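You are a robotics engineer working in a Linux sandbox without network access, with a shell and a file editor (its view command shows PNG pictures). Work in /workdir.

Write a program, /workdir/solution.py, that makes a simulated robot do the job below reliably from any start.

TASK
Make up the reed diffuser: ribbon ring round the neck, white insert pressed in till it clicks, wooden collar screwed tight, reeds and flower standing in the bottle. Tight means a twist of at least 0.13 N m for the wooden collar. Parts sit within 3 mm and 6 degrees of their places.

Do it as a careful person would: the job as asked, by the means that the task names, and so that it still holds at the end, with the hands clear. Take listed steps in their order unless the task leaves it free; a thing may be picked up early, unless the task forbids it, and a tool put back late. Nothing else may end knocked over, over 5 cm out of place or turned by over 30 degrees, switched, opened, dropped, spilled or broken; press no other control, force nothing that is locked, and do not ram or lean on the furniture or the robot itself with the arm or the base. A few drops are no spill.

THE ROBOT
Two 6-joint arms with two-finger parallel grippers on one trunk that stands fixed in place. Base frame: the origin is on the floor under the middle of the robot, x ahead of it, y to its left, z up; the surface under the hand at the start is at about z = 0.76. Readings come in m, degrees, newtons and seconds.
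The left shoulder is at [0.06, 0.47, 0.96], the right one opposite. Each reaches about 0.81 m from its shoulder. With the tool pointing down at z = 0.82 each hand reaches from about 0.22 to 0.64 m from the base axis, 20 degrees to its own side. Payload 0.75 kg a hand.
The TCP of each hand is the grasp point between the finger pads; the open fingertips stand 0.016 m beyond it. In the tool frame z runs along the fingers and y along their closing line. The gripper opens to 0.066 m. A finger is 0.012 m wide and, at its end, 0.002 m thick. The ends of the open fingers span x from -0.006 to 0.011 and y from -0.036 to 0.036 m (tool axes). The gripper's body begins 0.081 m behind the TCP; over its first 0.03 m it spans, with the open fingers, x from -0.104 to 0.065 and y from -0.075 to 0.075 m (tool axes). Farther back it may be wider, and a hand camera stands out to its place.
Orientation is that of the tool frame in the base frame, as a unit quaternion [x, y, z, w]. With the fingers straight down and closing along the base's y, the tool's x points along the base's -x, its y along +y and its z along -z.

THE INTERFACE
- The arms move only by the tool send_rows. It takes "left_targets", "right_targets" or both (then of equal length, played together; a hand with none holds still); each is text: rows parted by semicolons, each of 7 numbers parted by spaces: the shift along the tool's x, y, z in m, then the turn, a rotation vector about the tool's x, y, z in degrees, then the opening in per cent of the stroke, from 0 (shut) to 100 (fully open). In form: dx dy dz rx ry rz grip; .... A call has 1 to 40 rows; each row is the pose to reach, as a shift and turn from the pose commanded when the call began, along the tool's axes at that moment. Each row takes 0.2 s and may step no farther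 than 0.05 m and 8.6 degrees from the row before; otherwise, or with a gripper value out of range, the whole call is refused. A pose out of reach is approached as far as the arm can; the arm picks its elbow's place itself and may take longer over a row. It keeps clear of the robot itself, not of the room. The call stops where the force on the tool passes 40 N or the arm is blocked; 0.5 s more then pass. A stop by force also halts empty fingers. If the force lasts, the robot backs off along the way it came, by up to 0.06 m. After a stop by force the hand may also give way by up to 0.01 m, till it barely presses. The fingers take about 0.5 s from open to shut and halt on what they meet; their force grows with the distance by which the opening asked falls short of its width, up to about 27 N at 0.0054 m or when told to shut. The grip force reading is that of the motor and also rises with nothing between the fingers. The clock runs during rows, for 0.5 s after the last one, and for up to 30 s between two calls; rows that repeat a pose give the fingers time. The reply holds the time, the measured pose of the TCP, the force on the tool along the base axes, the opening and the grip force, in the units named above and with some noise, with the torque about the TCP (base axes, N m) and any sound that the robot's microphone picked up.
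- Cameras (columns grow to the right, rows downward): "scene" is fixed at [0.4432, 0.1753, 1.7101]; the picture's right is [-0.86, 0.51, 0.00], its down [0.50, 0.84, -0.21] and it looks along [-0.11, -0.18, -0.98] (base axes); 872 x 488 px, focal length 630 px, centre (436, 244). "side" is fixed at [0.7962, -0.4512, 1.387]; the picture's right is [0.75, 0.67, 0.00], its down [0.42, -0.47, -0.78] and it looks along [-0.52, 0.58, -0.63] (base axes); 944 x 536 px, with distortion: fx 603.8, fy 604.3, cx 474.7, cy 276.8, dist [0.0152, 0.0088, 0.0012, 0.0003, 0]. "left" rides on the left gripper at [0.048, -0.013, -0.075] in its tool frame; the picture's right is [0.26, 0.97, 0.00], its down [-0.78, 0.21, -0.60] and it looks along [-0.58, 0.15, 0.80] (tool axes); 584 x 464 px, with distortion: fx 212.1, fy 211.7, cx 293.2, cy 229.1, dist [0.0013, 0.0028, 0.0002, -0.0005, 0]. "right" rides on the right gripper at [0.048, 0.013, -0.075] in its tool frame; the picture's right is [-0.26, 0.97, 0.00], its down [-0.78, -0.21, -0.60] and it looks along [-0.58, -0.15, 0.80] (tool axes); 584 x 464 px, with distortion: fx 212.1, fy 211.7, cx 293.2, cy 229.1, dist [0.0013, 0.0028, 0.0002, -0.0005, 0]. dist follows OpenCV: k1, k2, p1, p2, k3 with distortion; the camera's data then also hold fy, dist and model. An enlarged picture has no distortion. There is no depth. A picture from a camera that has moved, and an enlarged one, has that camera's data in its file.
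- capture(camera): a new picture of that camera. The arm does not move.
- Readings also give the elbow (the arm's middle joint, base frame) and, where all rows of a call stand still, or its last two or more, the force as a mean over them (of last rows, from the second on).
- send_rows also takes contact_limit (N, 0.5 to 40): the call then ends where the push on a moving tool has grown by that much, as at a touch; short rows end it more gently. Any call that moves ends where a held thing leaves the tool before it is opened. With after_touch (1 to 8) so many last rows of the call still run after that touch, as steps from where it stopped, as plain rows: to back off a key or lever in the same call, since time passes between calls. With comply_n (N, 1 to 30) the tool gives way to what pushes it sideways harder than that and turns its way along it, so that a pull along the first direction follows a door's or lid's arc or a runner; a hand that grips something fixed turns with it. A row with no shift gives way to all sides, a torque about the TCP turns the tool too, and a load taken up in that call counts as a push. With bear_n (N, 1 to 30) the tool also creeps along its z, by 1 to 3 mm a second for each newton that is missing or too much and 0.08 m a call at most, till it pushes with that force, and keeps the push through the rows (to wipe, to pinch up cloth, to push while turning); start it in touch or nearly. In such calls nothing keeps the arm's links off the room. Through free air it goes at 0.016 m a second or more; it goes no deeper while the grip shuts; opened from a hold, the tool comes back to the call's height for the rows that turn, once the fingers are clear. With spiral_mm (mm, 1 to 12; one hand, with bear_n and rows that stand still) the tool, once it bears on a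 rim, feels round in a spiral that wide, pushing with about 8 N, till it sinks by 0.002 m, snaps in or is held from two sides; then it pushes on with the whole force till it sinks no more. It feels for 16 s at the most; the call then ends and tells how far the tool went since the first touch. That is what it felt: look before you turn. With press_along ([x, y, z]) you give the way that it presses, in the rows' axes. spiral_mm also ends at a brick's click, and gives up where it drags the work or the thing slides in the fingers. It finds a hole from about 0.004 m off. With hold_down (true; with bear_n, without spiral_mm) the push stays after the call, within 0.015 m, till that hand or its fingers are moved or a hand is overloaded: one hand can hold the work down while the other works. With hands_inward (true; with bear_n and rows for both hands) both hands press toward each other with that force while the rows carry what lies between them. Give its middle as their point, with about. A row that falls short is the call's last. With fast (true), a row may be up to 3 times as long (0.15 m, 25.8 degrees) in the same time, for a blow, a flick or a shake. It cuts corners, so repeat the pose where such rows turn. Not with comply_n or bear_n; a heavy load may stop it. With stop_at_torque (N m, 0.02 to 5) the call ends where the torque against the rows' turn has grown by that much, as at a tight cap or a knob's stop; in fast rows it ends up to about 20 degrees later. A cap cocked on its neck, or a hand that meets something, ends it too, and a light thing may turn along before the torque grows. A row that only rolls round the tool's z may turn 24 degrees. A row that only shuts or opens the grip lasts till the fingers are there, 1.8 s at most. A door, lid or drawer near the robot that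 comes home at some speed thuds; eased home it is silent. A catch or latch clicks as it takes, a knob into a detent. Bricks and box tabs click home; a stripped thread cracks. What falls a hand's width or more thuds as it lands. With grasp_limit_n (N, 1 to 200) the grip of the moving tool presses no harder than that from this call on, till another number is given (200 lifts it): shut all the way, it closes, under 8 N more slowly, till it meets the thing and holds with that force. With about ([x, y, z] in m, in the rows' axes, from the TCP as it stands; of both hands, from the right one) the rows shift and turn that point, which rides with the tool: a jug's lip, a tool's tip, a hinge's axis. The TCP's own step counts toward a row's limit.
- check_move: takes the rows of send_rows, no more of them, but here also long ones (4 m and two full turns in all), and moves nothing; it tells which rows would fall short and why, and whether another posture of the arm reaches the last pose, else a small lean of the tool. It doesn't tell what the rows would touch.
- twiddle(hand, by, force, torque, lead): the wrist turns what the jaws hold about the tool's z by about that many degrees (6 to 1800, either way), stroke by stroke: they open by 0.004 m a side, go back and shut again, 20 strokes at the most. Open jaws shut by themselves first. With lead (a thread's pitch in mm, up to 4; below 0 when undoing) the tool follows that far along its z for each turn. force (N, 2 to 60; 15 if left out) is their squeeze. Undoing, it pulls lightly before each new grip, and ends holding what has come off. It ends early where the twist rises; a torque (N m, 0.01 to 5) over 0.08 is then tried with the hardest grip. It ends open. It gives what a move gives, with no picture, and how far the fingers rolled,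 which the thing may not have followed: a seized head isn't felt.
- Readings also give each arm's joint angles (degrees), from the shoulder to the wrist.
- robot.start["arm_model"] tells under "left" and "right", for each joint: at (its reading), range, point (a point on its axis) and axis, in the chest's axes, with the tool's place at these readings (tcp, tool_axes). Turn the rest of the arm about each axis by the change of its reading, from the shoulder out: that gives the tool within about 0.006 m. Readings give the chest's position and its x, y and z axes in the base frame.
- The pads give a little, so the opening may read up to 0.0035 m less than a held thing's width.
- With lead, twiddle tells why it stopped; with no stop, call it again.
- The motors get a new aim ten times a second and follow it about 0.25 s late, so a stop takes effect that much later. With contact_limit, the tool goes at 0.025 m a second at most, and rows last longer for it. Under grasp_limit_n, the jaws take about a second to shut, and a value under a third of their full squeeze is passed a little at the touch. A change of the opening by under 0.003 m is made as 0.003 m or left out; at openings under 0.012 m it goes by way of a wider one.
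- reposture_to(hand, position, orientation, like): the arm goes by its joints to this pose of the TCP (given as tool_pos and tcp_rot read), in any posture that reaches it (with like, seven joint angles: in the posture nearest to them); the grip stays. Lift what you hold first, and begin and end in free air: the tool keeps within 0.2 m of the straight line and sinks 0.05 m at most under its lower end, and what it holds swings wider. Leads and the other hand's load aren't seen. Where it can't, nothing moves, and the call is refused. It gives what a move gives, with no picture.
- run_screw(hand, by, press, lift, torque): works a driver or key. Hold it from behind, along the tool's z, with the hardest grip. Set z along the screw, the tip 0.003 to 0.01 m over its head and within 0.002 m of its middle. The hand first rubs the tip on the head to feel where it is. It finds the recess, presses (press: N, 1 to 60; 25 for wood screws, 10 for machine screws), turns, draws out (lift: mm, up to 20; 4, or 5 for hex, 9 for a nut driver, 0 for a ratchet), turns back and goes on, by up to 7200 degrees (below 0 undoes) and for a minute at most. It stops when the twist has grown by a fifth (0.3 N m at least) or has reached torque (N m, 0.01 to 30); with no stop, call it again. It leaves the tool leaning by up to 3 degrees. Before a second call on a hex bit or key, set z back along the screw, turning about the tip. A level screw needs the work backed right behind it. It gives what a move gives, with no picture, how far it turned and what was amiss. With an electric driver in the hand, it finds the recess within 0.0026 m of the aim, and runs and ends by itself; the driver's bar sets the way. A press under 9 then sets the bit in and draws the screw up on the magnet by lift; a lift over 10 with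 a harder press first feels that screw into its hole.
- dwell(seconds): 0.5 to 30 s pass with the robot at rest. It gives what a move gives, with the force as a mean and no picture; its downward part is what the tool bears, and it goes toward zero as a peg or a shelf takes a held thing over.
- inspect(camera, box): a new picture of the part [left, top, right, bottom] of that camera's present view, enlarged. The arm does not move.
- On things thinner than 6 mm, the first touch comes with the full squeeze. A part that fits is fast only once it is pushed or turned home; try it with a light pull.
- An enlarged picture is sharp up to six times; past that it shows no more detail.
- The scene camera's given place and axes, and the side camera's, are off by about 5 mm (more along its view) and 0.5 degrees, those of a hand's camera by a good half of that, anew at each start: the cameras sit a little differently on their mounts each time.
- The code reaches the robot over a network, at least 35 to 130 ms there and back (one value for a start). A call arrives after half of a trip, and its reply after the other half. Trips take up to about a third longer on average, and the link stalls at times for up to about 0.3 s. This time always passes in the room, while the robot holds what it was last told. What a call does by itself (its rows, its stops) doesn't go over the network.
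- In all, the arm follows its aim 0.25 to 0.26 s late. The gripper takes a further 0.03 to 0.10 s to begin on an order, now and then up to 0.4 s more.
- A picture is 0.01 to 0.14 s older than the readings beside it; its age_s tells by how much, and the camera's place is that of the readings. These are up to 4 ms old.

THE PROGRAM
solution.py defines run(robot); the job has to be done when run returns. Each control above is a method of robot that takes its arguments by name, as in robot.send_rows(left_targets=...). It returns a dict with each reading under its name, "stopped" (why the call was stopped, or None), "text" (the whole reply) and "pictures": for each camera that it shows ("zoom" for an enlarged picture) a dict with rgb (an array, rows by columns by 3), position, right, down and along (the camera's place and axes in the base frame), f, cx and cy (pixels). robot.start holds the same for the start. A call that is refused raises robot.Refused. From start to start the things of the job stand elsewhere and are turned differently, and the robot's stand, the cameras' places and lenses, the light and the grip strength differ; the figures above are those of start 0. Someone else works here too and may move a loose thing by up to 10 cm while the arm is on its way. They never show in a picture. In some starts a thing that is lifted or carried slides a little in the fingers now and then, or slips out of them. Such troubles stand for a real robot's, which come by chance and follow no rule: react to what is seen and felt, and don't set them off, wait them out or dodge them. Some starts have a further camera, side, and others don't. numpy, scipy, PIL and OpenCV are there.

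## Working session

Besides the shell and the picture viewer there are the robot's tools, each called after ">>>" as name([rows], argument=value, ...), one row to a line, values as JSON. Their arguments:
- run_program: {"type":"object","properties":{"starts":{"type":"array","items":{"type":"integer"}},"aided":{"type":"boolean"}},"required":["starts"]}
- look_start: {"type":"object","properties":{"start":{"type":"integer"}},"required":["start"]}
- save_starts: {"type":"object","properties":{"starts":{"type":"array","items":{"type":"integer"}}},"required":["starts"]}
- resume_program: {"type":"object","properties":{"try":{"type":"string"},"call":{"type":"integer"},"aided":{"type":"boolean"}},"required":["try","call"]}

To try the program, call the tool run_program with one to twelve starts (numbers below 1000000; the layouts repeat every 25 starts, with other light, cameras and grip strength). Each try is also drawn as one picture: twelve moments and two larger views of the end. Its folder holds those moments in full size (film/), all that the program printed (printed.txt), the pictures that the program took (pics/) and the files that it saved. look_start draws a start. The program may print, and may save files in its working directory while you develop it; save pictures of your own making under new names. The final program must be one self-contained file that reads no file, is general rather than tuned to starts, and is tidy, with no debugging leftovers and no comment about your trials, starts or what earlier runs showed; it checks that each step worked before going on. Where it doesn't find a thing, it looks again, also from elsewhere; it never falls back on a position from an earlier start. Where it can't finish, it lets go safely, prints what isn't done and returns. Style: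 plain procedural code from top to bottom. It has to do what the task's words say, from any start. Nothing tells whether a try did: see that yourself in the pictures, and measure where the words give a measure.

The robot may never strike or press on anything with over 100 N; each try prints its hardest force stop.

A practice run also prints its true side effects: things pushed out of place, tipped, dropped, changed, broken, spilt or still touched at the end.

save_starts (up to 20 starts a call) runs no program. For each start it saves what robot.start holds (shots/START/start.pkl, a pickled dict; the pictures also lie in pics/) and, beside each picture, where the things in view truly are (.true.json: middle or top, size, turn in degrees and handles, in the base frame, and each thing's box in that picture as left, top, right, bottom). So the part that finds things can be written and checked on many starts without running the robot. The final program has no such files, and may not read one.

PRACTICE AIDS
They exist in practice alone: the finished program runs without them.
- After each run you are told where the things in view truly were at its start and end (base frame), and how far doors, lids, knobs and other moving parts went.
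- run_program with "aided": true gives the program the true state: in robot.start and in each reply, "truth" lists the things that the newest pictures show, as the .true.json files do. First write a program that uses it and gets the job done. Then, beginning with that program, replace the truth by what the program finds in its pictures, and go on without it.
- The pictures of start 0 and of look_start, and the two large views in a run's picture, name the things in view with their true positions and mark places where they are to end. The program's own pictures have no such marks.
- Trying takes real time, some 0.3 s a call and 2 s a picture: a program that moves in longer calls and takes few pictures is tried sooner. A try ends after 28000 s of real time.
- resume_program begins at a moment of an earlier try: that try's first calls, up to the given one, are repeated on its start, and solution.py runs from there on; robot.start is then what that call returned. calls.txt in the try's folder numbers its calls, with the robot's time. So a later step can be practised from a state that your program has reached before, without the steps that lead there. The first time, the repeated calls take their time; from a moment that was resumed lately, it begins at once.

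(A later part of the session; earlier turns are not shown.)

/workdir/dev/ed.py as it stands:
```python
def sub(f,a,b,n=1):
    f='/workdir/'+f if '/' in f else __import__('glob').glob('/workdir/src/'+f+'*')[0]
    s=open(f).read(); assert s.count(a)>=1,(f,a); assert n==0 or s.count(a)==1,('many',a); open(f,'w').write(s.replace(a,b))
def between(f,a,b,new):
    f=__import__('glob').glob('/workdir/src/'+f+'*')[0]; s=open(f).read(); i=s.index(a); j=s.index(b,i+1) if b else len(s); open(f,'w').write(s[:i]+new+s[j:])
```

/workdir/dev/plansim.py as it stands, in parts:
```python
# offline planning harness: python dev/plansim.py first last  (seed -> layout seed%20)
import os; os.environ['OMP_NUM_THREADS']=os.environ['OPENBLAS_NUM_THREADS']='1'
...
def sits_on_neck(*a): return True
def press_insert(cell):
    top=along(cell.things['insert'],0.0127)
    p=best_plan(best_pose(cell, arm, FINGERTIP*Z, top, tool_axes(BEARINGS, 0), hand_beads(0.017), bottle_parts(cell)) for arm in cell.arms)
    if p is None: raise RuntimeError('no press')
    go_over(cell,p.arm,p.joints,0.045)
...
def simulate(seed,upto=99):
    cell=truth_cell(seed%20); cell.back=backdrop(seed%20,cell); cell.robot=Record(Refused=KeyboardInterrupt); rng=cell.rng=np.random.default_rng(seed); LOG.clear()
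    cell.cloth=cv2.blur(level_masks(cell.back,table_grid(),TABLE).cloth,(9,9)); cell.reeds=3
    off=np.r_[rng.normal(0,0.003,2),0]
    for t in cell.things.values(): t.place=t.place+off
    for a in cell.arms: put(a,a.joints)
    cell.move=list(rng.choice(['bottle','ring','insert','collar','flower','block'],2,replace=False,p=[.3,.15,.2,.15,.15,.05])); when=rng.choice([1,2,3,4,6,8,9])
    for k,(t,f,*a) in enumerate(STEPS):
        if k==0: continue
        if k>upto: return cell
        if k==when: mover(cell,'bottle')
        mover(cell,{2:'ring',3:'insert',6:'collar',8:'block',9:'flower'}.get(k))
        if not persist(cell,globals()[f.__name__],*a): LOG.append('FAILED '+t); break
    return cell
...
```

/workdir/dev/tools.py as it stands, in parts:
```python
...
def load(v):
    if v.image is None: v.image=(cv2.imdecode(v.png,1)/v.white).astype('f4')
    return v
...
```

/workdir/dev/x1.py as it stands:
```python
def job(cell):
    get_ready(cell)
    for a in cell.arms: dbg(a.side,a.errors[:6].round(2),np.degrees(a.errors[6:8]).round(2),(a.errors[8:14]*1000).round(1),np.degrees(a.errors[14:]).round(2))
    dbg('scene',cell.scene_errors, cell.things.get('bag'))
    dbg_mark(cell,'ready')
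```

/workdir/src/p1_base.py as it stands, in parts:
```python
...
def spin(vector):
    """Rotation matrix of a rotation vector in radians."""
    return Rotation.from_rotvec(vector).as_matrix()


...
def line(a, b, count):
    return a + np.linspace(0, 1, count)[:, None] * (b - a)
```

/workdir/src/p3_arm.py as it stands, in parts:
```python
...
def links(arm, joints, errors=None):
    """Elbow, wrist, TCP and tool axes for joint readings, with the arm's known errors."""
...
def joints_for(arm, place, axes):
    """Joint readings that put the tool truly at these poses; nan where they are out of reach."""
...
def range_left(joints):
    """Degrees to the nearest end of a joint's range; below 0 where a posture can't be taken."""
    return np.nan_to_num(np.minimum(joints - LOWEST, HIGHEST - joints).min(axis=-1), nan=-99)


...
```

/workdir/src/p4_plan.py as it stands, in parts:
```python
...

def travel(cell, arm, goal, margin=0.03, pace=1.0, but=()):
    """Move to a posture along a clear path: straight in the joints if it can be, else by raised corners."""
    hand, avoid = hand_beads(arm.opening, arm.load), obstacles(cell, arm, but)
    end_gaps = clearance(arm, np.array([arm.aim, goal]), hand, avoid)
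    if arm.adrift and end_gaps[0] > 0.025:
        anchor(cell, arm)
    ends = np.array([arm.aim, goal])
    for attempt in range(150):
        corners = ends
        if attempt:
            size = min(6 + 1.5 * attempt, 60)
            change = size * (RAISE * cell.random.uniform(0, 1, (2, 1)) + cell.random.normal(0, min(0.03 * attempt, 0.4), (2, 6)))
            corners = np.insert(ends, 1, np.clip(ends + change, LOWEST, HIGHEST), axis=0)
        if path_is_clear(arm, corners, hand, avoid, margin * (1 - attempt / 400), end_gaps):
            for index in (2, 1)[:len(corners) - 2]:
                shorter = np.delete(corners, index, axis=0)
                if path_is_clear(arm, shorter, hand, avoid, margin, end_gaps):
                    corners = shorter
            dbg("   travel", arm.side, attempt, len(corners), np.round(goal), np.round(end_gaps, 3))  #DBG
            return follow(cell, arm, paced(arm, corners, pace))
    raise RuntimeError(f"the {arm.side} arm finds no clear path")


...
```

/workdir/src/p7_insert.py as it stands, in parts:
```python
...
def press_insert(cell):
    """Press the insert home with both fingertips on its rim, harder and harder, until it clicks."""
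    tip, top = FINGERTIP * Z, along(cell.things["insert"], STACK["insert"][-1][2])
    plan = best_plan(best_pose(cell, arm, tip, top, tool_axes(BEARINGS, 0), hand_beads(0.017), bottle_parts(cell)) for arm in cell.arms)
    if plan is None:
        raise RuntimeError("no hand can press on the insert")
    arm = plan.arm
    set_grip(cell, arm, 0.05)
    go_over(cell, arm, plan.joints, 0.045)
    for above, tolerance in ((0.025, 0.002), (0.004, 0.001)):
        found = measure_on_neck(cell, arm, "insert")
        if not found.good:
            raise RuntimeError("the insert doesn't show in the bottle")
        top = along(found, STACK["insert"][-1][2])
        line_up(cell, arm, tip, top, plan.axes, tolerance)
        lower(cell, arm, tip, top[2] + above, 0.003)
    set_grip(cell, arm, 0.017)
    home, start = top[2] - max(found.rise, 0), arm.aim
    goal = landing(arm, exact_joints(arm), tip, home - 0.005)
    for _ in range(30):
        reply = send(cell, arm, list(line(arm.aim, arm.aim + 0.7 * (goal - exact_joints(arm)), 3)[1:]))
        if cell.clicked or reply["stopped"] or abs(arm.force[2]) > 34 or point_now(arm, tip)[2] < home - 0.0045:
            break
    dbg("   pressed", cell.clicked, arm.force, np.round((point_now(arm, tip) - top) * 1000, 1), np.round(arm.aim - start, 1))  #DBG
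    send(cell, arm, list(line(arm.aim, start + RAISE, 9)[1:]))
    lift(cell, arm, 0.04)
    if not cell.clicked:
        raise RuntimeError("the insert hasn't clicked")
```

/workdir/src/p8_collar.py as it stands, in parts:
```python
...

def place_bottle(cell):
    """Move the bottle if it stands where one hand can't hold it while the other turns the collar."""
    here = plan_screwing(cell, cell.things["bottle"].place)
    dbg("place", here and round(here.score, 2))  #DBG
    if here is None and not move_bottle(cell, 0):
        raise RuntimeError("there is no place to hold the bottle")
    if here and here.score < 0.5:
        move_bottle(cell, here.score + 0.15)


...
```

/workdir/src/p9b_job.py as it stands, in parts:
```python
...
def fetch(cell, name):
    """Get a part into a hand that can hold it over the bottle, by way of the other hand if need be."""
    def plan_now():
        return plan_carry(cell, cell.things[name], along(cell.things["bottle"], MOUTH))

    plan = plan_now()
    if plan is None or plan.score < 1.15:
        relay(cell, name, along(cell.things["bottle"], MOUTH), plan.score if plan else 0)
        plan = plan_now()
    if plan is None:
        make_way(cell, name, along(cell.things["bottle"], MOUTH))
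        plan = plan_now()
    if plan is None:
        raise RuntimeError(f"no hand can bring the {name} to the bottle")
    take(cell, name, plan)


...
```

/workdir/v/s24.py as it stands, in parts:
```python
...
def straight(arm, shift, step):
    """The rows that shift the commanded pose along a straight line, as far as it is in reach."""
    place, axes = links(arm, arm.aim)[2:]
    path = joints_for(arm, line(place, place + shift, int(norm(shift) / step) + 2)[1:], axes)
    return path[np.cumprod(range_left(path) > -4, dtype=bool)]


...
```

View /workdir/v/a.png

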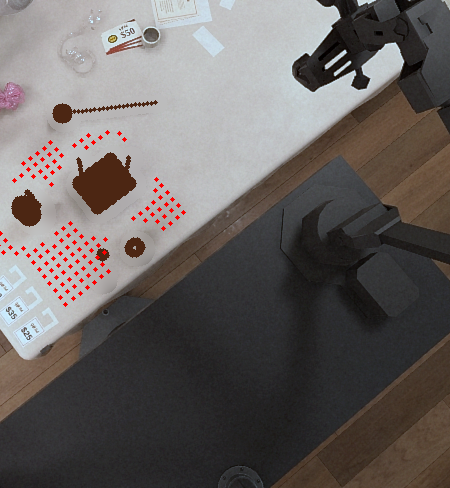

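```bash
cd /workdir && cat > /tmp/e.py <<'E'
exec(open('/workdir/dev/ed.py').read())
sub('p8','''def place_bottle(cell):
    """Move the bottle if it stands where one hand can't hold it while the other turns the collar."""''','''def place_bottle(cell, least=0.5):
    """Move the bottle if it stands where one hand can't well hold it while the other turns the collar."""''')
sub('p8','here.score < 0.5:','here.score < least:')
sub('p9b','''    plan = plan_now()
    if plan is None or plan.score < 1.15:''','''    place_bottle(cell, 0)
    plan = plan_now()
    if plan is None or plan.score < 1.15:''')
sub('p7','''until it clicks."""
''','''until it clicks."""
    place_bottle(cell, 0)
''')
sub('p4','''        corners = ends
        if attempt:
''','''        corners = ends
        if attempt == 1 and arm.load and arm.load.name == "bottle":
            corners = straight(arm, ends)
        elif attempt:
''')
sub('p4','''            for index in (2, 1)[:len(corners) - 2]:''','''            for index in range(len(corners) - 2, 0, -1):''')
sub('p4','''def travel(cell''','''def straight(arm, ends):
    """Postures that take the tool along a straight line from one posture to another, turning it evenly."""
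    places, axes = links(arm, ends)[2:]
    turns = spin(line(0 * Z, Rotation.from_matrix(axes[1] @ axes[0].T).as_rotvec(), 7))
    between = joints_for(arm, line(*places, 7), turns @ axes[0])[1:-1]
    return np.insert(ends, 1, between[range_left(between) > -4], axis=0)


def travel(cell''')
sub('dev/plansim.py','''def press_insert(cell):
''','''def press_insert(cell):
    place_bottle(cell,0)
''')
sub('dev/plansim.py','when=rng.choice([1,2,3,4,6,8,9])','when=rng.choice([1,1,1,2,3,4,8])')
E
python /tmp/e.py; (timeout 570 python dev/plansim.py - 19 39 27 30 $(seq 40 85) > v/ps0.txt 2>&1 &) ; timeout 570 python dev/plansim.py 86 140 > v/ps1.txt 2>&1; sleep 3; cat v/ps0.txt v/ps1.txt | wc -l; cat v/ps0.txt v/ps1.txt | grep "\[\|CRASH\|:0\.\|^19 \|^39 \|^27 \|^30 " | cut -c1-300
```

```text
73
19 24s (bottle>0.58,-0.07) TboR30:1.6 [the right arm finds no clear path] TboR30:1.6 TriR0:2.0 TriL0:1.9 (insert>0.51,-0.04) TinR10:1.3 TinL0:1.9 TcoL20:1.7 S1.0 T0R:1.9 T1R:1.9 T2R:1.9 TflR:1.8
39 17s TboL40:1.7 [the left arm finds no clear path] TboL40:1.6 (ring>0.42,-0.30) TriR0:2.0 TriL0:1.9 TinL50:0.2 TinL0:1.9 (bottle>0.53,0.12) TboL0:1.8 TcoL10:1.7 S1.0 T0R:1.9 T1R:1.9 T2R:1.9 TflR:1.8
27 8s (bottle>0.45,-0.12) (ring>0.32,0.28) TriL10:1.9 TriR10:1.8 TinR0:1.7 TcoL0:1.8 TcoR0:1.8 S1.0 T0L:1.9 T1L:1.9 T2L:1.9 TflR:1.8
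30 7s (bottle>0.53,-0.05) TboR20:1.7 TriR10:1.9 (insert>0.34,0.00) TinR0:1.8 TcoR0:1.8 S1.0 T0R:1.8 T1R:1.8 T2R:1.8 TflR:1.8
55 25s (bottle>0.35,0.02) TriL0:2.0 (insert>0.54,0.20) TinL0:2.0 TcoL20:0.9 S1.1 T0L:1.9 T1L:1.9 T2L:1.9 TflL:1.8
59 60s (bottle>0.56,-0.05) TboR30:1.7 [the right arm finds no clear path] TboR30:1.7 [the right arm finds no clear path] TboR30:1.7 [the right arm finds no clear path] TboR30:1.7 [the right arm finds no clear path] TboR30:1.7 [the right arm finds no clear path] TboR30:1.7 [the right arm finds no cle
64 14s (bottle>0.57,0.14) (ring>0.29,0.20) TboL10:1.7 [the left arm finds no clear path] TboL10:1.7 [the left arm finds no clear path] TboL10:1.7 [the left arm finds no clear path] TboL10:1.7 [the left arm finds no clear path] TboL10:1.7 TriL0:1.6 TinL0:2.0 TcoR20:1.7 S1.0 T0R:1.9 T2R:1.9 T1R:1.9 Tf
72 21s TriR0:1.8 (bottle>0.33,0.13) TboL0:2.0 [the left arm finds no clear path] TboL0:2.0 [the left arm finds no clear path] TboL0:2.0 [the left arm finds no clear path] TboL0:2.0 [the left arm finds no clear path] TboL0:1.9 [the left arm finds no clear path] TboL0:2.0 [the left arm finds no clear 
89 97s TboL0:2.0 TboL0:2.0 [no hand can bring the ring to the bottle] TflR:1.4 TriL0:0.8 TinL0:1.9 (bottle>0.28,-0.05) TboL0:2.0 (collar>0.29,0.25) TcoL0:2.0 S1.0 T0L:1.9 T1R:1.9 T2R:1.9 TflR:1.8
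99 25s TboL40:1.7 [the left arm finds no clear path] TboL40:1.7 [the left arm finds no clear path] TboL40:1.6 TriR0:2.0 TriL0:1.9 (insert>0.48,0.01) TinR20:0.5 TinL0:1.9 TcoL20:1.7 S1.0 (block>0.36,-0.18) T0R:1.9 T1R:1.9 T2R:1.9 TflR:1.8
106 25s (bottle>0.42,0.16) TriL30:0.9 TriL0:2.0 (insert>0.31,-0.03) TinL0:2.0 TcoL10:1.8 S0.6 T0L:1.9 T2L:1.8 T1L:1.8 TflL:1.1
111 3s TboL10:1.9 TriL10:1.9 (insert>0.36,0.11) TinL10:2.0 [no press] FAILED pressing the insert in
115 24s TboL0:2.0 TriL0:2.0 (insert>0.53,0.17) TinL0:1.6 TcoL20:0.9 S0.7 T0L:1.9 T1L:1.9 T2L:1.9 (flower>0.45,0.20) TflL:1.8
```

```bash
cd /workdir && wc -l src/* && cat build.sh && ls runs | tail -15
```

```text
    82 src/p1_base.py
   332 src/p2_vision.py
    95 src/p2b_sticks.py
   348 src/p3_arm.py
   154 src/p4_plan.py
   336 src/p5_map.py
   444 src/p6_parts.py
   131 src/p7_insert.py
   177 src/p8_collar.py
   366 src/p9a_sticks.py
   169 src/p9b_job.py
  2634 total
#!/bin/bash
# build.sh            -> full debug build;  build.sh x1 [cell.pkl] -> experiment dev/x1.py (optionally resumed from a saved cell); build.sh final
cd /workdir; if [ -n "$2" ] && [ ! -f "$2" ]; then echo NO SUCH CELL; exit 1; fi
if [ "$1" = final ]; then cat src/p*.py | grep -v '#DBG' > solution.py; exit; fi
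cat src/p*.py dev/dbg.py > solution.py
if [ -n "$1" ] && [ "$1" != - ]; then cat dev/$1.py >> solution.py; fi
python - "$2" >> solution.py <<'PY'
import sys,base64,zlib,pickle,re
f=sys.argv[1]
if f:
    c=pickle.load(open(f,'rb'))
    import numpy as np
    for p in c.cameras.values(): p['rgb']=np.zeros_like(p['rgb'])
    print('_CELL=%r'%base64.b64encode(zlib.compress(pickle.dumps(c)))); print('_ST.calls=%s'%re.findall(r'_(\d+)\.pkl',f)[0])
else: print('_CELL=None')
print('''
def run(robot):
    import base64,zlib,traceback
    robot=dbg_wrap(robot)
    if _CELL: cell=_pk.loads(zlib.decompress(base64.b64decode(_CELL))); cell.robot=robot; vars(cell).update({k:v for k,v in _NEW.items() if k not in vars(cell)})
    else: cell=make_cell(robot)
    try: job(cell)
    except Exception: dbg(traceback.format_exc()); print(traceback.format_exc()[-300:])
    dbg_end()''')
PY
076_start35
076_start36
076_start37
076_start40
076_start42
077_start42
077_start44
077_start50
077_start51
077_start54
077_start57
077_start58
077_start63
077_start64
077_start66
```

```bash
cd /workdir && cat src/p4_plan.py
```

```text
# ---------------------------------------------------------------- keeping clear

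# Everything is modelled as beads: rows of x, y, z and radius.
BENCH_FRONT, BENCH_TOP = 0.185, 0.84


def beads(points, radius):
    points = np.atleast_2d(points)
    return np.c_[points, np.broadcast_to(radius, len(points))]


def box_beads(low, high, radius):
    inset = 0.75 * radius
    spans = [np.linspace(a + inset, b - inset, int((b - a - 2 * inset) / (1.4 * radius)) + 2) for a, b in zip(low, high)]
    return beads(np.stack(np.meshgrid(*spans), axis=-1).reshape(-1, 3), radius)


def placed(shape, place, axes):
    return np.c_[place + shape[:, :3] @ axes.T, shape[:, 3]]


GRIPPER_BODY = np.vstack([
    box_beads([-0.033, -0.075, -0.122], [0.029, 0.075, -0.083], 0.016),
    beads([[x, y, z] for x, z in ((-0.100, -0.115), (-0.076, -0.127), (-0.050, -0.124)) for y in (-0.009, 0.009)], 0.017),
    beads([[0.053, y, -0.084] for y in (-0.013, 0.013)], 0.013),
    beads(line(-0.145 * Z, -0.205 * Z, 3), 0.042)])
# A finger's sections along the tool's z: z, least and most x, thickness.
FINGER = [(0.0135, -0.006, 0.009, 0.004), (0.008, -0.007, 0.011, 0.006), (0.001, -0.009, 0.012, 0.009),
          (-0.009, -0.013, 0.015, 0.014), (-0.022, -0.018, 0.020, 0.020), (-0.040, -0.025, 0.027, 0.028),
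          (-0.064, -0.028, 0.030, 0.032)]
SHAPES = {
    "ring": np.vstack([beads(circle(0.017, 0.0045, 14), 0.005), beads(BOW[1::4], 0.006)]),
    "insert": np.vstack([beads(circle(0.008, 0.008, 8), 0.006), beads(circle(0.006, 0.005, 6), 0.006)]),
    "collar": np.vstack([beads(circle(0.013, z, 10), 0.008) for z in (0.006, 0.018)]),
    "bottle": np.vstack([beads(line(0.018 * Z, 0.076 * Z, 6), 0.0255), beads(line(0.095 * Z, 0.110 * Z, 3), 0.015)]),
    "neck": beads(line(0.095 * Z, 0.112 * Z, 4), 0.0135),
    "block": box_beads(-BLOCK / 2 * [1, 1, 0], BLOCK * [0.5, 0.5, 1], 0.015),
    "reed": beads(line(0 * Z, REED * Z, 22), 0.003),
    "flower": np.vstack([beads(line(0 * Z, STEM * Z, 22), 0.003), beads((STEM + HEAD / 2) * Z, 0.022)]),
    "reeds": beads(line(0.135 * Z, 0.172 * Z, 4), np.linspace(0.012, 0.025, 4)),
    "bag": beads(line(0.07 * Z, 0.27 * Z, 6), 0.075),
}


def finger_beads(opening):
    return np.array([(x, side * (opening + thick) / 2, z, thick / 2) for z, least, most, thick in FINGER for side in (-1, 1)
                     for x in np.linspace(least + thick / 2, most - thick / 2, 3)])


def hand_beads(opening, load=None):
    shape = [finger_beads(opening), GRIPPER_BODY]
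    if load is not None:
        shape.append(placed(SHAPES[load.name], load.place, load.axes))
    return np.vstack(shape)


def arm_beads(arm, joints, hand):
    """Bead centres of the whole arm for a batch of postures, and their radii."""
    elbow, wrist, place, axes = links(arm, joints)
    shares = np.linspace(0, 1, 7)[:, None]
    centres = np.concatenate([place[:, None] + hand[:, :3] @ np.swapaxes(axes, 1, 2),
                              wrist[:, None] + shares * (elbow - wrist)[:, None],
                              elbow[:, None] + shares[1:4] * (arm.shoulder - elbow)[:, None]], axis=1)
    return centres, np.r_[hand[:, 3], np.full(7, 0.036), np.full(3, 0.045)]


def arm_now(arm, load=None):
    centres, radii = arm_beads(arm, arm.joints[None], hand_beads(arm.opening, load))
    return np.c_[centres[0], radii]


def other_arm(cell, arm):
    return cell.arms[arm is cell.arms[0]]


def thing_beads(things):
    return np.vstack([placed(SHAPES[thing.name], thing.place, thing.axes) for thing in things] + [beads(-Z, 0)])


def obstacles(cell, arm, but=(), other=True):
    """The beads of all things that an arm has to keep clear of, with the other arm's if asked."""
    things, second = thing_beads([thing for key, thing in cell.things.items() if key not in but]), other_arm(cell, arm)
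    return np.vstack([things, arm_now(second, second.load)]) if other else things


def clearance(arm, joints, hand, avoid, spare=0.0, table=True):
    """The least gap between the arm and the room for each posture; the fingers may be spare nearer the table."""
    gaps = np.full(len(joints), -1.0)
    usable = np.flatnonzero(range_left(joints) > -8)
    for first in range(0, len(usable), 60):
        batch = usable[first:first + 60]
        centres, radii = arm_beads(arm, joints[batch], hand)
        flat, others = (centres.reshape(-1, 3) - arm.shoulder).astype(np.float32), (avoid[:, :3] - arm.shoulder).astype(np.float32)
        squares = np.sum(flat ** 2, axis=1)[:, None] + np.sum(others ** 2, axis=1) - 2 * flat @ others.T
        things = (np.sqrt(np.abs(squares)) - avoid[:, 3].astype(np.float32)).min(axis=1).reshape(len(batch), -1)
        top = centres[..., 2] - TABLE + spare * np.r_[hand[:, 2] > -0.03, np.zeros(10)] + (not table)
        bench = np.maximum(centres[..., 0] - BENCH_FRONT, centres[..., 2] - BENCH_TOP)
        gaps[batch] = (np.minimum(np.minimum(things, top), bench) - radii).min(axis=1)
    return gaps


def path_is_clear(arm, corners, hand, avoid, margin, end_gaps):
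    """Whether a joint path keeps the margin, or nearly the gaps that its ends have, and a carried bottle upright."""
    path = np.vstack([line(a, b, int(np.abs(b - a).max() / 2) + 2) for a, b in zip(corners, corners[1:])])
    places, axes = links(arm, path)[2:]
    if arm.load and arm.load.name == "bottle" and angle_between(axes @ arm.load.axes[:, 2], Z).max() > 12:
        return False
    gone = np.r_[0, np.cumsum(norm(np.diff(places, axis=0)))]
    needed = np.minimum(margin, np.minimum(end_gaps[0] + 0.15 * gone, end_gaps[1] + 0.15 * (gone[-1] - gone))) - 0.003
    return all(np.all(clearance(arm, path[k::4], hand, avoid) >= needed[k::4]) for k in (2, 0, 1, 3))


def straight(arm, ends):
    """Postures that take the tool along a straight line from one posture to another, turning it evenly."""
    places, axes = links(arm, ends)[2:]
    turns = spin(line(0 * Z, Rotation.from_matrix(axes[1] @ axes[0].T).as_rotvec(), 7))
    between = joints_for(arm, line(*places, 7), turns @ axes[0])[1:-1]
    return np.insert(ends, 1, between[range_left(between) > -4], axis=0)


def travel(cell, arm, goal, margin=0.03, pace=1.0, but=()):
    """Move to a posture along a clear path: straight in the joints if it can be, else by raised corners."""
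    hand, avoid = hand_beads(arm.opening, arm.load), obstacles(cell, arm, but)
    end_gaps = clearance(arm, np.array([arm.aim, goal]), hand, avoid)
    if arm.adrift and end_gaps[0] > 0.025:
        anchor(cell, arm)
    ends = np.array([arm.aim, goal])
    for attempt in range(150):
        corners = ends
        if attempt == 1 and arm.load and arm.load.name == "bottle":
            corners = straight(arm, ends)
        elif attempt:
            size = min(6 + 1.5 * attempt, 60)
            change = size * (RAISE * cell.random.uniform(0, 1, (2, 1)) + cell.random.normal(0, min(0.03 * attempt, 0.4), (2, 6)))
            corners = np.insert(ends, 1, np.clip(ends + change, LOWEST, HIGHEST), axis=0)
        if path_is_clear(arm, corners, hand, avoid, margin * (1 - attempt / 400), end_gaps):
            for index in range(len(corners) - 2, 0, -1):
                shorter = np.delete(corners, index, axis=0)
                if path_is_clear(arm, shorter, hand, avoid, margin, end_gaps):
                    corners = shorter
            dbg("   travel", arm.side, attempt, len(corners), np.round(goal), np.round(end_gaps, 3))  #DBG
            return follow(cell, arm, paced(arm, corners, pace))
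    raise RuntimeError(f"the {arm.side} arm finds no clear path")


def rest_posture(arm):
    return joints_for(arm, np.array([0.33, 1.06 * arm.shoulder[1], 1.12]), tool_axes(0, 20))


def park(cell, arm):
    if np.abs(arm.aim - rest_posture(arm)).max() > 8:
        travel(cell, arm, rest_posture(arm))
```

```bash
cd /workdir && cat src/p6_parts.py
```

```text
# ---------------------------------------------------------------- taking and setting down the round parts

# How each part is held: its width, the grip force, the height on it where the pads' middle line
# crosses its axis, and the height of the fingers' lowest corner.
GRASP = {"ring": Record(width=0.040, force=12, height=0.007, floor=0.002),
         "insert": Record(width=0.026, force=200, height=0.012, floor=0.0072),
         "collar": Record(width=0.039, force=200, height=0.016, floor=0.006),
         "bottle": Record(width=0.026, force=200, height=0.111, floor=0.103)}
BEARINGS = np.arange(0, 360, 15.0)
# The tool's leans and rolls for taking a part, from the best to the worst.
LEANS = [(0, 0), (10, 0), (10, 180), (20, 0), (20, 180), (30, 180), (40, 180), (50, 180), (30, 0), (40, 0), (50, 0)]


def grip_point(name, lean):
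    """The point of the tool that goes to a part's axis."""
    grasp, lean = GRASP[name], np.radians(lean)
    return (FINGERTIP - (grasp.height - grasp.floor - 0.006 * np.sin(lean)) / np.cos(lean)) * Z


def bottle_parts(cell):
    return ("bottle", *cell.fitted)


def merits(cell, arm, point, place, axes, hand, but=(), spare=0.03):
    """For each way to turn the tool: the posture that has its point at place, and from 0 to 1 how well it suits."""
    joints = joints_for(arm, place - axes @ point, axes)
    merit = np.minimum(range_left(joints) / 6, range_left(joints + 10 * RAISE) / 2)
    avoid = obstacles(cell, arm, but, other=False)
    for rise in (0, 3, 6, 9):
        able = merit > 0
        gap = clearance(arm, joints[able] + rise * RAISE, hand, avoid, spare)
        merit[able] = np.minimum(merit[able], (gap - 0.002) / 0.016)
    return joints, np.minimum(merit, 1)


def awkwardness(joints):
    """How much a posture counts against a plan: a twisted wrist does, and so does a stretched arm, which is unsteady."""
    return 0.0015 * np.abs(joints[..., 3]) + 0.0005 * np.abs(joints[..., 5]) + 0.01 * np.maximum(50 - joints[..., 2], 0)


def best_pose(cell, arm, point, place, axes, hand, but=(), allowed=True, cost=0.0):
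    """The best of the ways to turn the tool, or after trouble one of the good ones. Its score is below 0 if none will do."""
    joints, merit = merits(cell, arm, point, place, axes, hand, but)
    score = np.where((merit > 0) & allowed, 1 + merit - awkwardness(joints) - cost, -9)
    best = np.argmax(score + cell.variety * cell.random.random(len(score)))
    return Record(arm=arm, point=point, axes=axes[best], joints=joints[best], score=score[best])


def best_plan(plans):
    return max((plan for plan in plans if plan and plan.score > 0), key=lambda plan: plan.score, default=None)


def waist_bearings(arm, place):
    """Bearings of the tool at which its fingers close about the way that the waist moves them, and what each one's offset costs."""
    offsets = np.r_[-24:25:6, 156:205:6]
    return heading(place - arm.shoulder) + offsets, 0.01 * np.minimum(np.abs(offsets), np.abs(offsets - 180))


def plan_carry(cell, thing, goal):
    """The best hand, lean and opening to take a part and to hold it over a goal; None if no hand can do both.

    Work at the bottle's neck takes an almost upright tool, whose camera sees both the part and the bottle.
    """
    name, grasp, plans, to_neck = thing.name, GRASP[thing.name], [], goal[2] > TABLE + 0.05
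    but = (name,) + bottle_parts(cell) * bool(to_neck)
    for room, near_bow, cost in ((0.022, 0.33, 0), (0.012, 0.5, 0.35)):
        opening = min(grasp.width + room, STROKE)
        for rank, (lean, roll) in enumerate(LEANS[:(2 if name == "insert" else 4) if to_neck else None]):
            if any(plan.score > 1.6 - cost for plan in plans):
                break
            axes, point, hand = tool_axes(BEARINGS, lean, roll), grip_point(name, lean), hand_beads(opening)
            beside_bow = np.abs(axes[:, :, 1] @ thing.axes[:, 1]) < near_bow if name == "ring" else True
            for arm in cell.arms:
                plan = best_pose(cell, arm, point, thing.place + grasp.height * Z, axes, hand,
                                 bottle_parts(cell) if name == "bottle" else (name,), beside_bow)
                if plan.score > 0:
                    there = tool_axes(waist_bearings(arm, goal)[0][2:7], lean, roll) if name == "insert" and to_neck else axes
                    plan.score = min(plan.score, best_pose(cell, arm, point, goal + grasp.height * Z, there, hand, but).score)
                    plan.score, plan.opening = plan.score - 0.04 * rank - cost, opening
                    plans.append(plan)
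    return best_plan(plans)


def go_over(cell, arm, joints, height):
    """Bring a hand to stand some height over a posture, with the other arm out of the way."""
    park(cell, other_arm(cell, arm))
    travel(cell, arm, raised(arm, joints, height))


def look_at_part(cell, arm, name, within):
    """Measure a part on the table with a hand's camera, and check that it is within a distance of its mapped place."""
    thing = cell.things[name]
    top = STACK[name][-1][2] * Z
    for spare, radius in ((0.04, 0.012), (0.5, 0.12)):
        view = look(cell, arm, thing.place + [0 * top, top], spare)
        found = locate(cell, view, name, thing.place, radius)
        if found:
            set_thing(cell, on_table(view, found))
            dbg("   seen", name, np.round((cell.things[name].place - thing.place)[:2] * 1000, 1), round(found.match, 2))  #DBG
            if norm(cell.things[name].place - thing.place) < within:
                return found
            break
    raise RuntimeError(f"the {name} isn't where it was")


def holding(arm):
    if arm.load.name in BARE:
        return 0.0003 < arm.opening < 0.006
    return -0.006 < arm.opening - GRASP[arm.load.name].width < 0.004


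def close_on(cell, name, plan, force):
    """Come down on a part, a little lower after each miss, and grasp it across its middle, where it isn't squeezed out."""
    arm, grasp = plan.arm, GRASP[name]
    aim = pinch = along(cell.things[name], grasp.height - min(0.001 * arm.misses, 0.003, grasp.floor))
    for _ in range(4):
        line_up(cell, arm, plan.point, aim, plan.axes, 0.0012)
        if lower(cell, arm, plan.point, pinch[2], 0.0012) > 0.004:
            raise RuntimeError(f"the hand doesn't get down to the {name}")
        miss = pinch - point_now(arm, plan.point)
        dbg("   at grasp", -miss * 1000, round(miss @ unit(np.cross(Z, plan.axes[:, 1])) * 1000, 1))  #DBG
        if abs(miss @ unit(np.cross(Z, plan.axes[:, 1]))) < 0.0025:
            break
        aim = aim + 0.5 * miss * [1, 1, 0]
        lift(cell, arm, 0.025)
    else:
        raise RuntimeError(f"the fingers don't come to the middle of the {name}")
    set_grip(cell, arm, 0, force)
    hold(arm, cell.things.pop(name))
    arm.load.place[1] -= along(arm.load, grasp.height)[1]
    dbg("   opening", arm.opening)  #DBG
    arm.misses = 0 if holding(arm) else arm.misses + 1
    if arm.misses:
        raise RuntimeError(f"the hand missed the {name}")


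def take(cell, name, plan):
    """Grasp a part that stands on the table, and lift it."""
    arm, grasp = plan.arm, GRASP[name]
    dbg("take", name, arm.side, np.round(plan.joints), round(angle_between(plan.axes[:, 2], -Z)), round(plan.score, 2))  #DBG
    set_grip(cell, arm, plan.opening)
    go_over(cell, arm, plan.joints, 0.06)
    look_at_part(cell, arm, name, 0.01)
    line_up(cell, arm, plan.point, along(cell.things[name], grasp.height), plan.axes, 0.003)
    lower(cell, arm, plan.point, TABLE + grasp.height + 0.03, 0.004)
    look_at_part(cell, arm, name, 0.005)
    close_on(cell, name, plan, grasp.force)
    lift(cell, arm, 0.025 if name == "bottle" else 0.05)


def upright(arm, bearings=BEARINGS):
    """The ways to turn a tool so that its load stands upright."""
    return turn(2, bearings) @ turn(1, 180) @ swing(arm.load.axes[:, 2], -Z)


def release(cell, arm, width):
    set_grip(cell, arm, width)
    thing, arm.load = carried(arm), None
    set_thing(cell, thing)


def free_spots(cell, thing):
    """Places on bare cloth with room round them for a thing, nearest first."""
    grid = table_grid((0.19, -0.31), (0.63, 0.31))
    own = norm(grid[..., :2] - thing.place[:2]) < (0.05 if thing.name in cell.things else 0)
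    masks = level_masks(look(cell), grid, TABLE)
    edges = np.hypot(*np.gradient(cv2.GaussianBlur(masks.light, (0, 0), 1.3)))
    printed = (edges > max(0.017, 4 * np.median(edges))) & ~own
    bare = (band(np.maximum(masks.cloth, own), 0, 0.042) > 0.9) & (band(printed.astype(np.float32), 0, 0.028) < 0.02)
    spots = grid[::13, ::13][bare[::13, ::13]] + TABLE * Z
    others = thing_beads([other for key, other in cell.things.items() if key != thing.name])
    spots = spots[(norm(spots[:, None, :2] - others[:, :2]) - others[:, 3]).min(axis=1) > 0.045]
    return spots[np.argsort(norm(spots - thing.place))]


def plan_set_down(cell, arm, place, allowed=True):
    hand = hand_beads(min(GRASP[arm.load.name].width + 0.022, STROKE))
    return best_pose(cell, arm, arm.load.place, place, upright(arm), hand, allowed=allowed)


def set_down(cell, arm, place, onward=None):
    """Stand the part in a hand on the table; the ring if possible with its bow clear of the fingers that take it onward."""
    name, plan = arm.load.name, plan_set_down(cell, arm, place)
    if onward and name == "ring":
        turned = plan_set_down(cell, arm, place, np.abs(upright(arm) @ arm.load.axes[:, 1] @ onward.axes[:, 1]) < 0.2)
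        plan = turned if turned.score > 1.1 else plan
    if plan.score < 0:
        raise RuntimeError(f"the hand can't put the {name} down")
    travel(cell, arm, raised(arm, plan.joints, 0.03), margin=0.015, pace=0.5 if name == "bottle" else 1.0)
    line_up(cell, arm, arm.load.place, place, plan.axes, 0.004, skew=1.0)
    lower(cell, arm, arm.load.place, TABLE - 0.002)
    release(cell, arm, GRASP[name].width + 0.022)
    set_thing(cell, Record(name=name, place=place, axes=turn(2, heading(cell.things[name].axes[:, 0]))))
    lift(cell, arm, 0.05)
    look_at_part(cell, arm, name, 0.015)


def put_aside(cell, arm):
    """Stand the part in a hand on a free place of the table."""
    for place in free_spots(cell, carried(arm)):
        if plan_set_down(cell, arm, place).score > 1.5:
            return set_down(cell, arm, place)


def relay(cell, name, goal, score, hops=2):
    """Move a part to a place from which it is easier to carry to a goal, in a second hop if need be. Gives whether it was moved."""
    for arm in cell.arms:
        park(cell, arm)
    thing, ways, beyond = cell.things[name], [], []
    spots = free_spots(cell, thing)
    shoulders = [min((arm.shoulder for arm in cell.arms), key=lambda shoulder: norm(shoulder - end)) for end in (thing.place, goal)]
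    spots = spots[np.argsort(np.maximum(norm(spots - shoulders[0]), norm(spots - shoulders[1])))]
    for place in np.vstack([spots[:40], spots[40::5]]):
        onward = plan_carry(cell, Record(name=name, place=place, axes=thing.axes), goal)
        first = onward and plan_carry(cell, thing, place)
        if first:
            ways.append(Record(place=place, first=first, onward=onward, score=min(first.score, onward.score)))
            if ways[-1].score > 1.5:
                break
        elif onward and onward.score > 1.5:
            beyond.append(place)
    way = best_plan(ways)
    if hops > 1 and beyond and max(score, way.score if way else 0) < 1.1 and relay(cell, name, beyond[0], 1.0, 1):
        return relay(cell, name, goal, 0, 1)
    if way is None or way.score < score + 0.1:
        return False
    take(cell, name, way.first)
    measure_load(cell, way.first.arm)
    set_down(cell, way.first.arm, way.place, way.onward)
    return True


def holder_of(cell, name):
    return next((arm for arm in cell.arms if arm.load and arm.load.name == name), None)


def settle_fit(cell, view, found):
    """Fit a part whose lean is known only roughly."""
    for reach, lean in ((0.004, 8.0), (0.001, 4.0)):
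        found = refit(cell, view, found, reach=reach, slack=(0.004,) * 3, lean=lean,
                      edges_of=shaded_outline if found.name == "insert" else outline)
    return found


def fit_swung(cell, view, thing, pivot, axis):
    """Fit a part that may have swung about an axis through a pivot."""
    best = None
    for degrees in (0, 12, -12, 24, -24, 36, -36):
        swung = spin(np.radians(degrees) * axis)
        found = settle_fit(cell, view, Record(name=thing.name, place=pivot + swung @ (thing.place - pivot), axes=swung @ thing.axes))
        if best is None or found.match > best.match + 0.03:
            best = found
        if best.match > 0.8:
            break
    dbg("   swung", thing.name, round(best.match, 2), np.round((best.place - thing.place) * 1000, 1), np.round(best.axes[:2, 2] * 57.3, 1))  #DBG
    dbg_compare(best)  #DBG
    return best


def fit_load(cell, arm):
    thing, grasp = carried(arm), GRASP[arm.load.name]
    pinch = along(thing, grasp.height)
    return fit_swung(cell, look(cell, arm, pinch, 0.012 + 0.5 * grasp.width), thing, pinch, tool_pose(arm)[1][:, 1])


def measure_load(cell, arm):
    """See how a hand holds its part, which may have slid or swung between the fingers."""
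    found = fit_load(cell, arm)
    if not holding(arm) or found.match < GOOD_MATCH[found.name] - 0.1:
        raise RuntimeError(f"the {found.name} has slipped in the fingers")
    hold(arm, found)


def measure_bottle(cell, arm):
    """Measure the bottle closely, from a hand that is over it. Gives the place of its mouth.

    One view may misjudge how far away the glass is, so the height is kept near that of the views before.
    """
    bottle, screens, best = cell.things["bottle"], others_than(cell, "bottle"), None
    view = look(cell, arm, bottle.place + [0.06 * Z, (MOUTH + 0.01) * Z], 0.03)
    for shift in np.vstack([0 * Z, circle(0.0022, 0, 6)]):
        found = Record(name="bottle", place=bottle.place + shift, axes=bottle.axes)
        for reach, slack in ((0.002, (0.002, 0.002, 0.001)), (0.0007, (0.002,) * 3)):
            found = refit(cell, view, found, screens, reach=reach, slack=slack, lean=0.3, edges_of=rim_outline)
        if best is None or found.match > best.match:
            best = found
        if best.match > 0.75:
            break
    dbg("   bottle", round(best.match, 2))  #DBG
    dbg_compare(best)  #DBG
    if not best.good:
        raise RuntimeError("the bottle isn't where it was")
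    set_thing(cell, on_table(view, best))
    mouth = along(best, MOUTH)
    arm.mouths = [seen for seen in arm.mouths if norm(seen - mouth) < 0.02] + [mouth]
    excess, sight = mouth[2] - np.median(arm.mouths, axis=0)[2], mouth - view.eye
    return mouth - sight / sight[2] * (excess - np.clip(excess, -0.0007, 0.0007))


def measure_on_neck(cell, arm, name):
    """The pose of a part that sits about upright on the bottle, as the hand over it sees it, and how far above its seat."""
    look_at_part(cell, arm, "bottle", 0.015)
    bottle = cell.things["bottle"]
    seat, best = along(bottle, SEAT[name]), None
    view = look(cell, arm, seat + STACK[name][-1][2] / 2 * Z, 0.035)
    neck = [Record(name="neck", place=bottle.place, axes=np.eye(3))] * (name == "ring")
    for rise in (0, 0.005):
        found = Record(name=name, place=seat + rise * Z, axes=np.eye(3))
        for reach in (0.004, 0.001):
            found = refit(cell, view, found, neck, reach=reach, slack=(0.002,) * 3, lean=0.5 if name == "ring" else 3.0)
        if best is None or found.match > best.match + 0.05:
            best = found
    best.rise = (best.place - seat)[2]
    best.good = best.match > GOOD_MATCH[name] - 0.15 and norm((best.place - seat)[:2]) < 0.006
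    dbg("   on neck", name, round(best.match, 2), np.round((best.place - seat) * 1000, 1), np.round(best.axes[:2, 2] * 57.3, 1))  #DBG
    return best


def sits_on_neck(cell, arm, name):
    """Whether a part sits level and low on the bottle. If it does, it counts as fitted."""
    cell.things.pop(name, None)
    found = measure_on_neck(cell, arm, name)
    dbg_true(name)  #DBG
    if found.good and found.rise < 0.008 and angle_between(found.axes[:, 2], Z) < 8:
        cell.fitted.append(name)
        set_thing(cell, cell.things["bottle"])
    return name in cell.fitted


def fit_cocked(cell, arm, name, before=None):
    """The pose of a part that hangs askew on the bottle's rim, near the one it was seen in before if there is one."""
    mouth = along(cell.things["bottle"], MOUTH)
    view = look(cell, arm, mouth, 0.04)
    guesses = [Record(name=name, place=mouth + shift - 0.005 * axes[:, 2], axes=axes)
               for axes in (turn(2, np.arange(0, 360, 45))[:, None] @ turn(1, [15, 35])).reshape(-1, 3, 3)
               for shift in np.vstack([0 * Z, circle(0.004, 0, 3)])]
    found = max((settle_fit(cell, view, guess) for guess in ([before] if before else guesses)), key=lambda found: found.match)
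    dbg("   cocked", round(found.match, 2), np.round((found.place - mouth) * 1000, 1), np.round(found.axes[:2, 2] * 57.3, 1))  #DBG
    if found.match < GOOD_MATCH[name] + 0.05 or angle_between(found.axes[:, 2], Z) < 7:
        raise RuntimeError(f"the {name} isn't to be seen")
    return face_bow(view, found) if name == "ring" else found


def draw_off(cell, arm, axis):
    """Lift a part that is askew off the bottle, at first along its own axis, lest its low side hook the neck.

    Unless the bottle is then seen on the table, it has come along and is put back.
    """
    place, axes = tool_pose(arm)
    advance(cell, arm, 0 * Z, place + 0.012 * axis, axes)
    lift(cell, arm, 0.04)
    try:
        look_at_part(cell, arm, "bottle", 0.02)
    except RuntimeError:
        lower(cell, arm, 0 * Z, place[2])
        set_grip(cell, arm, arm.opening + 0.02)
        arm.load = None
        raise


def pull_off(cell, arm, name):
    """Take a part that hangs askew off the bottle, closing the fingers along the line on which it is level."""
    found, grasp = fit_cocked(cell, arm, name), GRASP[name]
    axes = np.vstack([tool_axes(np.arange(0, 360, 7.5), lean) for lean in (0, 10, 20)])
    over_rim = along(found, grasp.height)[2] - TABLE - MOUTH - 0.002
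    point = (FINGERTIP - (np.clip(over_rim, 0.003, 0.007) if name == "insert" else 0.007)) * Z
    level = np.abs(axes[:, :, 1] @ unit(found.axes[:, 2] * [1, 1, 0])) < 0.2
    plan = best_plan(best_pose(cell, each, point, along(found, grasp.height), axes, hand_beads(grasp.width + 0.02),
                               bottle_parts(cell), level) for each in cell.arms)
    if plan is None:
        raise RuntimeError(f"no hand gets at the {name} on the bottle")
    set_grip(cell, plan.arm, grasp.width + 0.02)
    go_over(cell, plan.arm, plan.joints, 0.045)
    found = fit_cocked(cell, plan.arm, name, found if plan.arm is arm else None)
    line_up(cell, plan.arm, point, along(found, grasp.height), plan.axes, 0.0012)
    cell.things[name] = fit_cocked(cell, plan.arm, name, found)
    close_on(cell, name, plan, 5)
    set_grip(cell, plan.arm, 0, 12)
    draw_off(cell, plan.arm, found.axes[:, 2] if name == "ring" else Z)


def plan_over_neck(cell, arm, axes, opening, cost=0.0):
    """The best of some ways to hold a part over the bottle. If none will do, the part is put down, to be taken anew."""
    name, mouth = arm.load.name, along(cell.things["bottle"], MOUTH)
    plan = best_pose(cell, arm, arm.load.place, mouth, axes, hand_beads(opening), bottle_parts(cell), angle_between(axes[..., 2], -Z) < 33, cost)
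    if plan.score < 0:
        put_aside(cell, arm)
        raise RuntimeError(f"the hand can't hold the {name} over the bottle")
    return plan


def enter_neck(cell, arm, offset):
    """Line a ring or collar up with the bottle's mouth and lower it a little over the rim.

    Gives the place of the mouth.
    """
    plan = plan_over_neck(cell, arm, upright(arm), STROKE)
    go_over(cell, arm, plan.joints, 0.055)
    look_at_part(cell, arm, "bottle", 0.015)
    for above, tolerance in ((0.025, 0.002), (0.007, 0.0012), (0.0025, 0.0012), (-0.0055, 0.0007)):
        if above > 0:
            mouth = measure_bottle(cell, arm)
        if above > 0.005:
            measure_load(cell, arm)
        axes = swing(plan.axes @ arm.load.axes[:, 2], Z) @ plan.axes
        line_up(cell, arm, arm.load.place, mouth + offset, axes, tolerance, skew=1.5 if above > 0.005 else 3)
        if above < 0:
            shift_aim(cell, arm, arm.load.place, mouth[2] + above + 0.001 - carried(arm).place[2])
        lower(cell, arm, arm.load.place, mouth[2] + above, 0.002 if above > 0 else 0.001)
    return mouth


def caught_on_rim(cell, arm, mouth):
    """The axis of a part that has entered the neck, if one side has stayed on the rim; else None. In doubt it goes deeper."""
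    for doubt in (0.0025, 0.0048):
        thought, found = carried(arm), fit_load(cell, arm)
        swung = norm((thought.axes[:, 2] - found.axes[:, 2])[:2])
        depth = mouth[2] - thought.place[2] - 0.015 * swung - max((found.place - thought.place)[2] - 0.001, 0)
        dbg("   entered", np.round((thought.place - mouth) * 1000, 1), round(depth * 1000, 1))  #DBG
        if depth > 0.0048:
            return None
        if depth < doubt:
            return found.axes[:, 2]
        lower(cell, arm, arm.load.place, min(mouth[2] - 0.009, thought.place[2] - 0.003), 0.001)


def slip_over_neck(cell, arm, height):
    """Lower the ring or the collar over the bottle's neck to a height, and let go."""
    # A lowered hand creeps toward its shoulder, so it aims a little beyond the neck.
    name, offset = arm.load.name, 0.0005 * unit((cell.things["bottle"].place - arm.shoulder) * [1, 1, 0])
    for _ in range(4):
        mouth = enter_neck(cell, arm, offset)
        axis = caught_on_rim(cell, arm, mouth)
        if axis is None:
            break
        offset = offset - 0.001 * axis * [1, 1, 0] / max(norm(axis[:2]), 0.1)
        draw_off(cell, arm, axis)
        measure_load(cell, arm)
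    if axis is not None or lower(cell, arm, arm.load.place, mouth[2] - MOUTH + height) > 0.005:
        raise RuntimeError(f"the {name} doesn't go over the neck")
    release(cell, arm, GRASP[name].width + 0.02)
    lift(cell, arm, 0.06)
```

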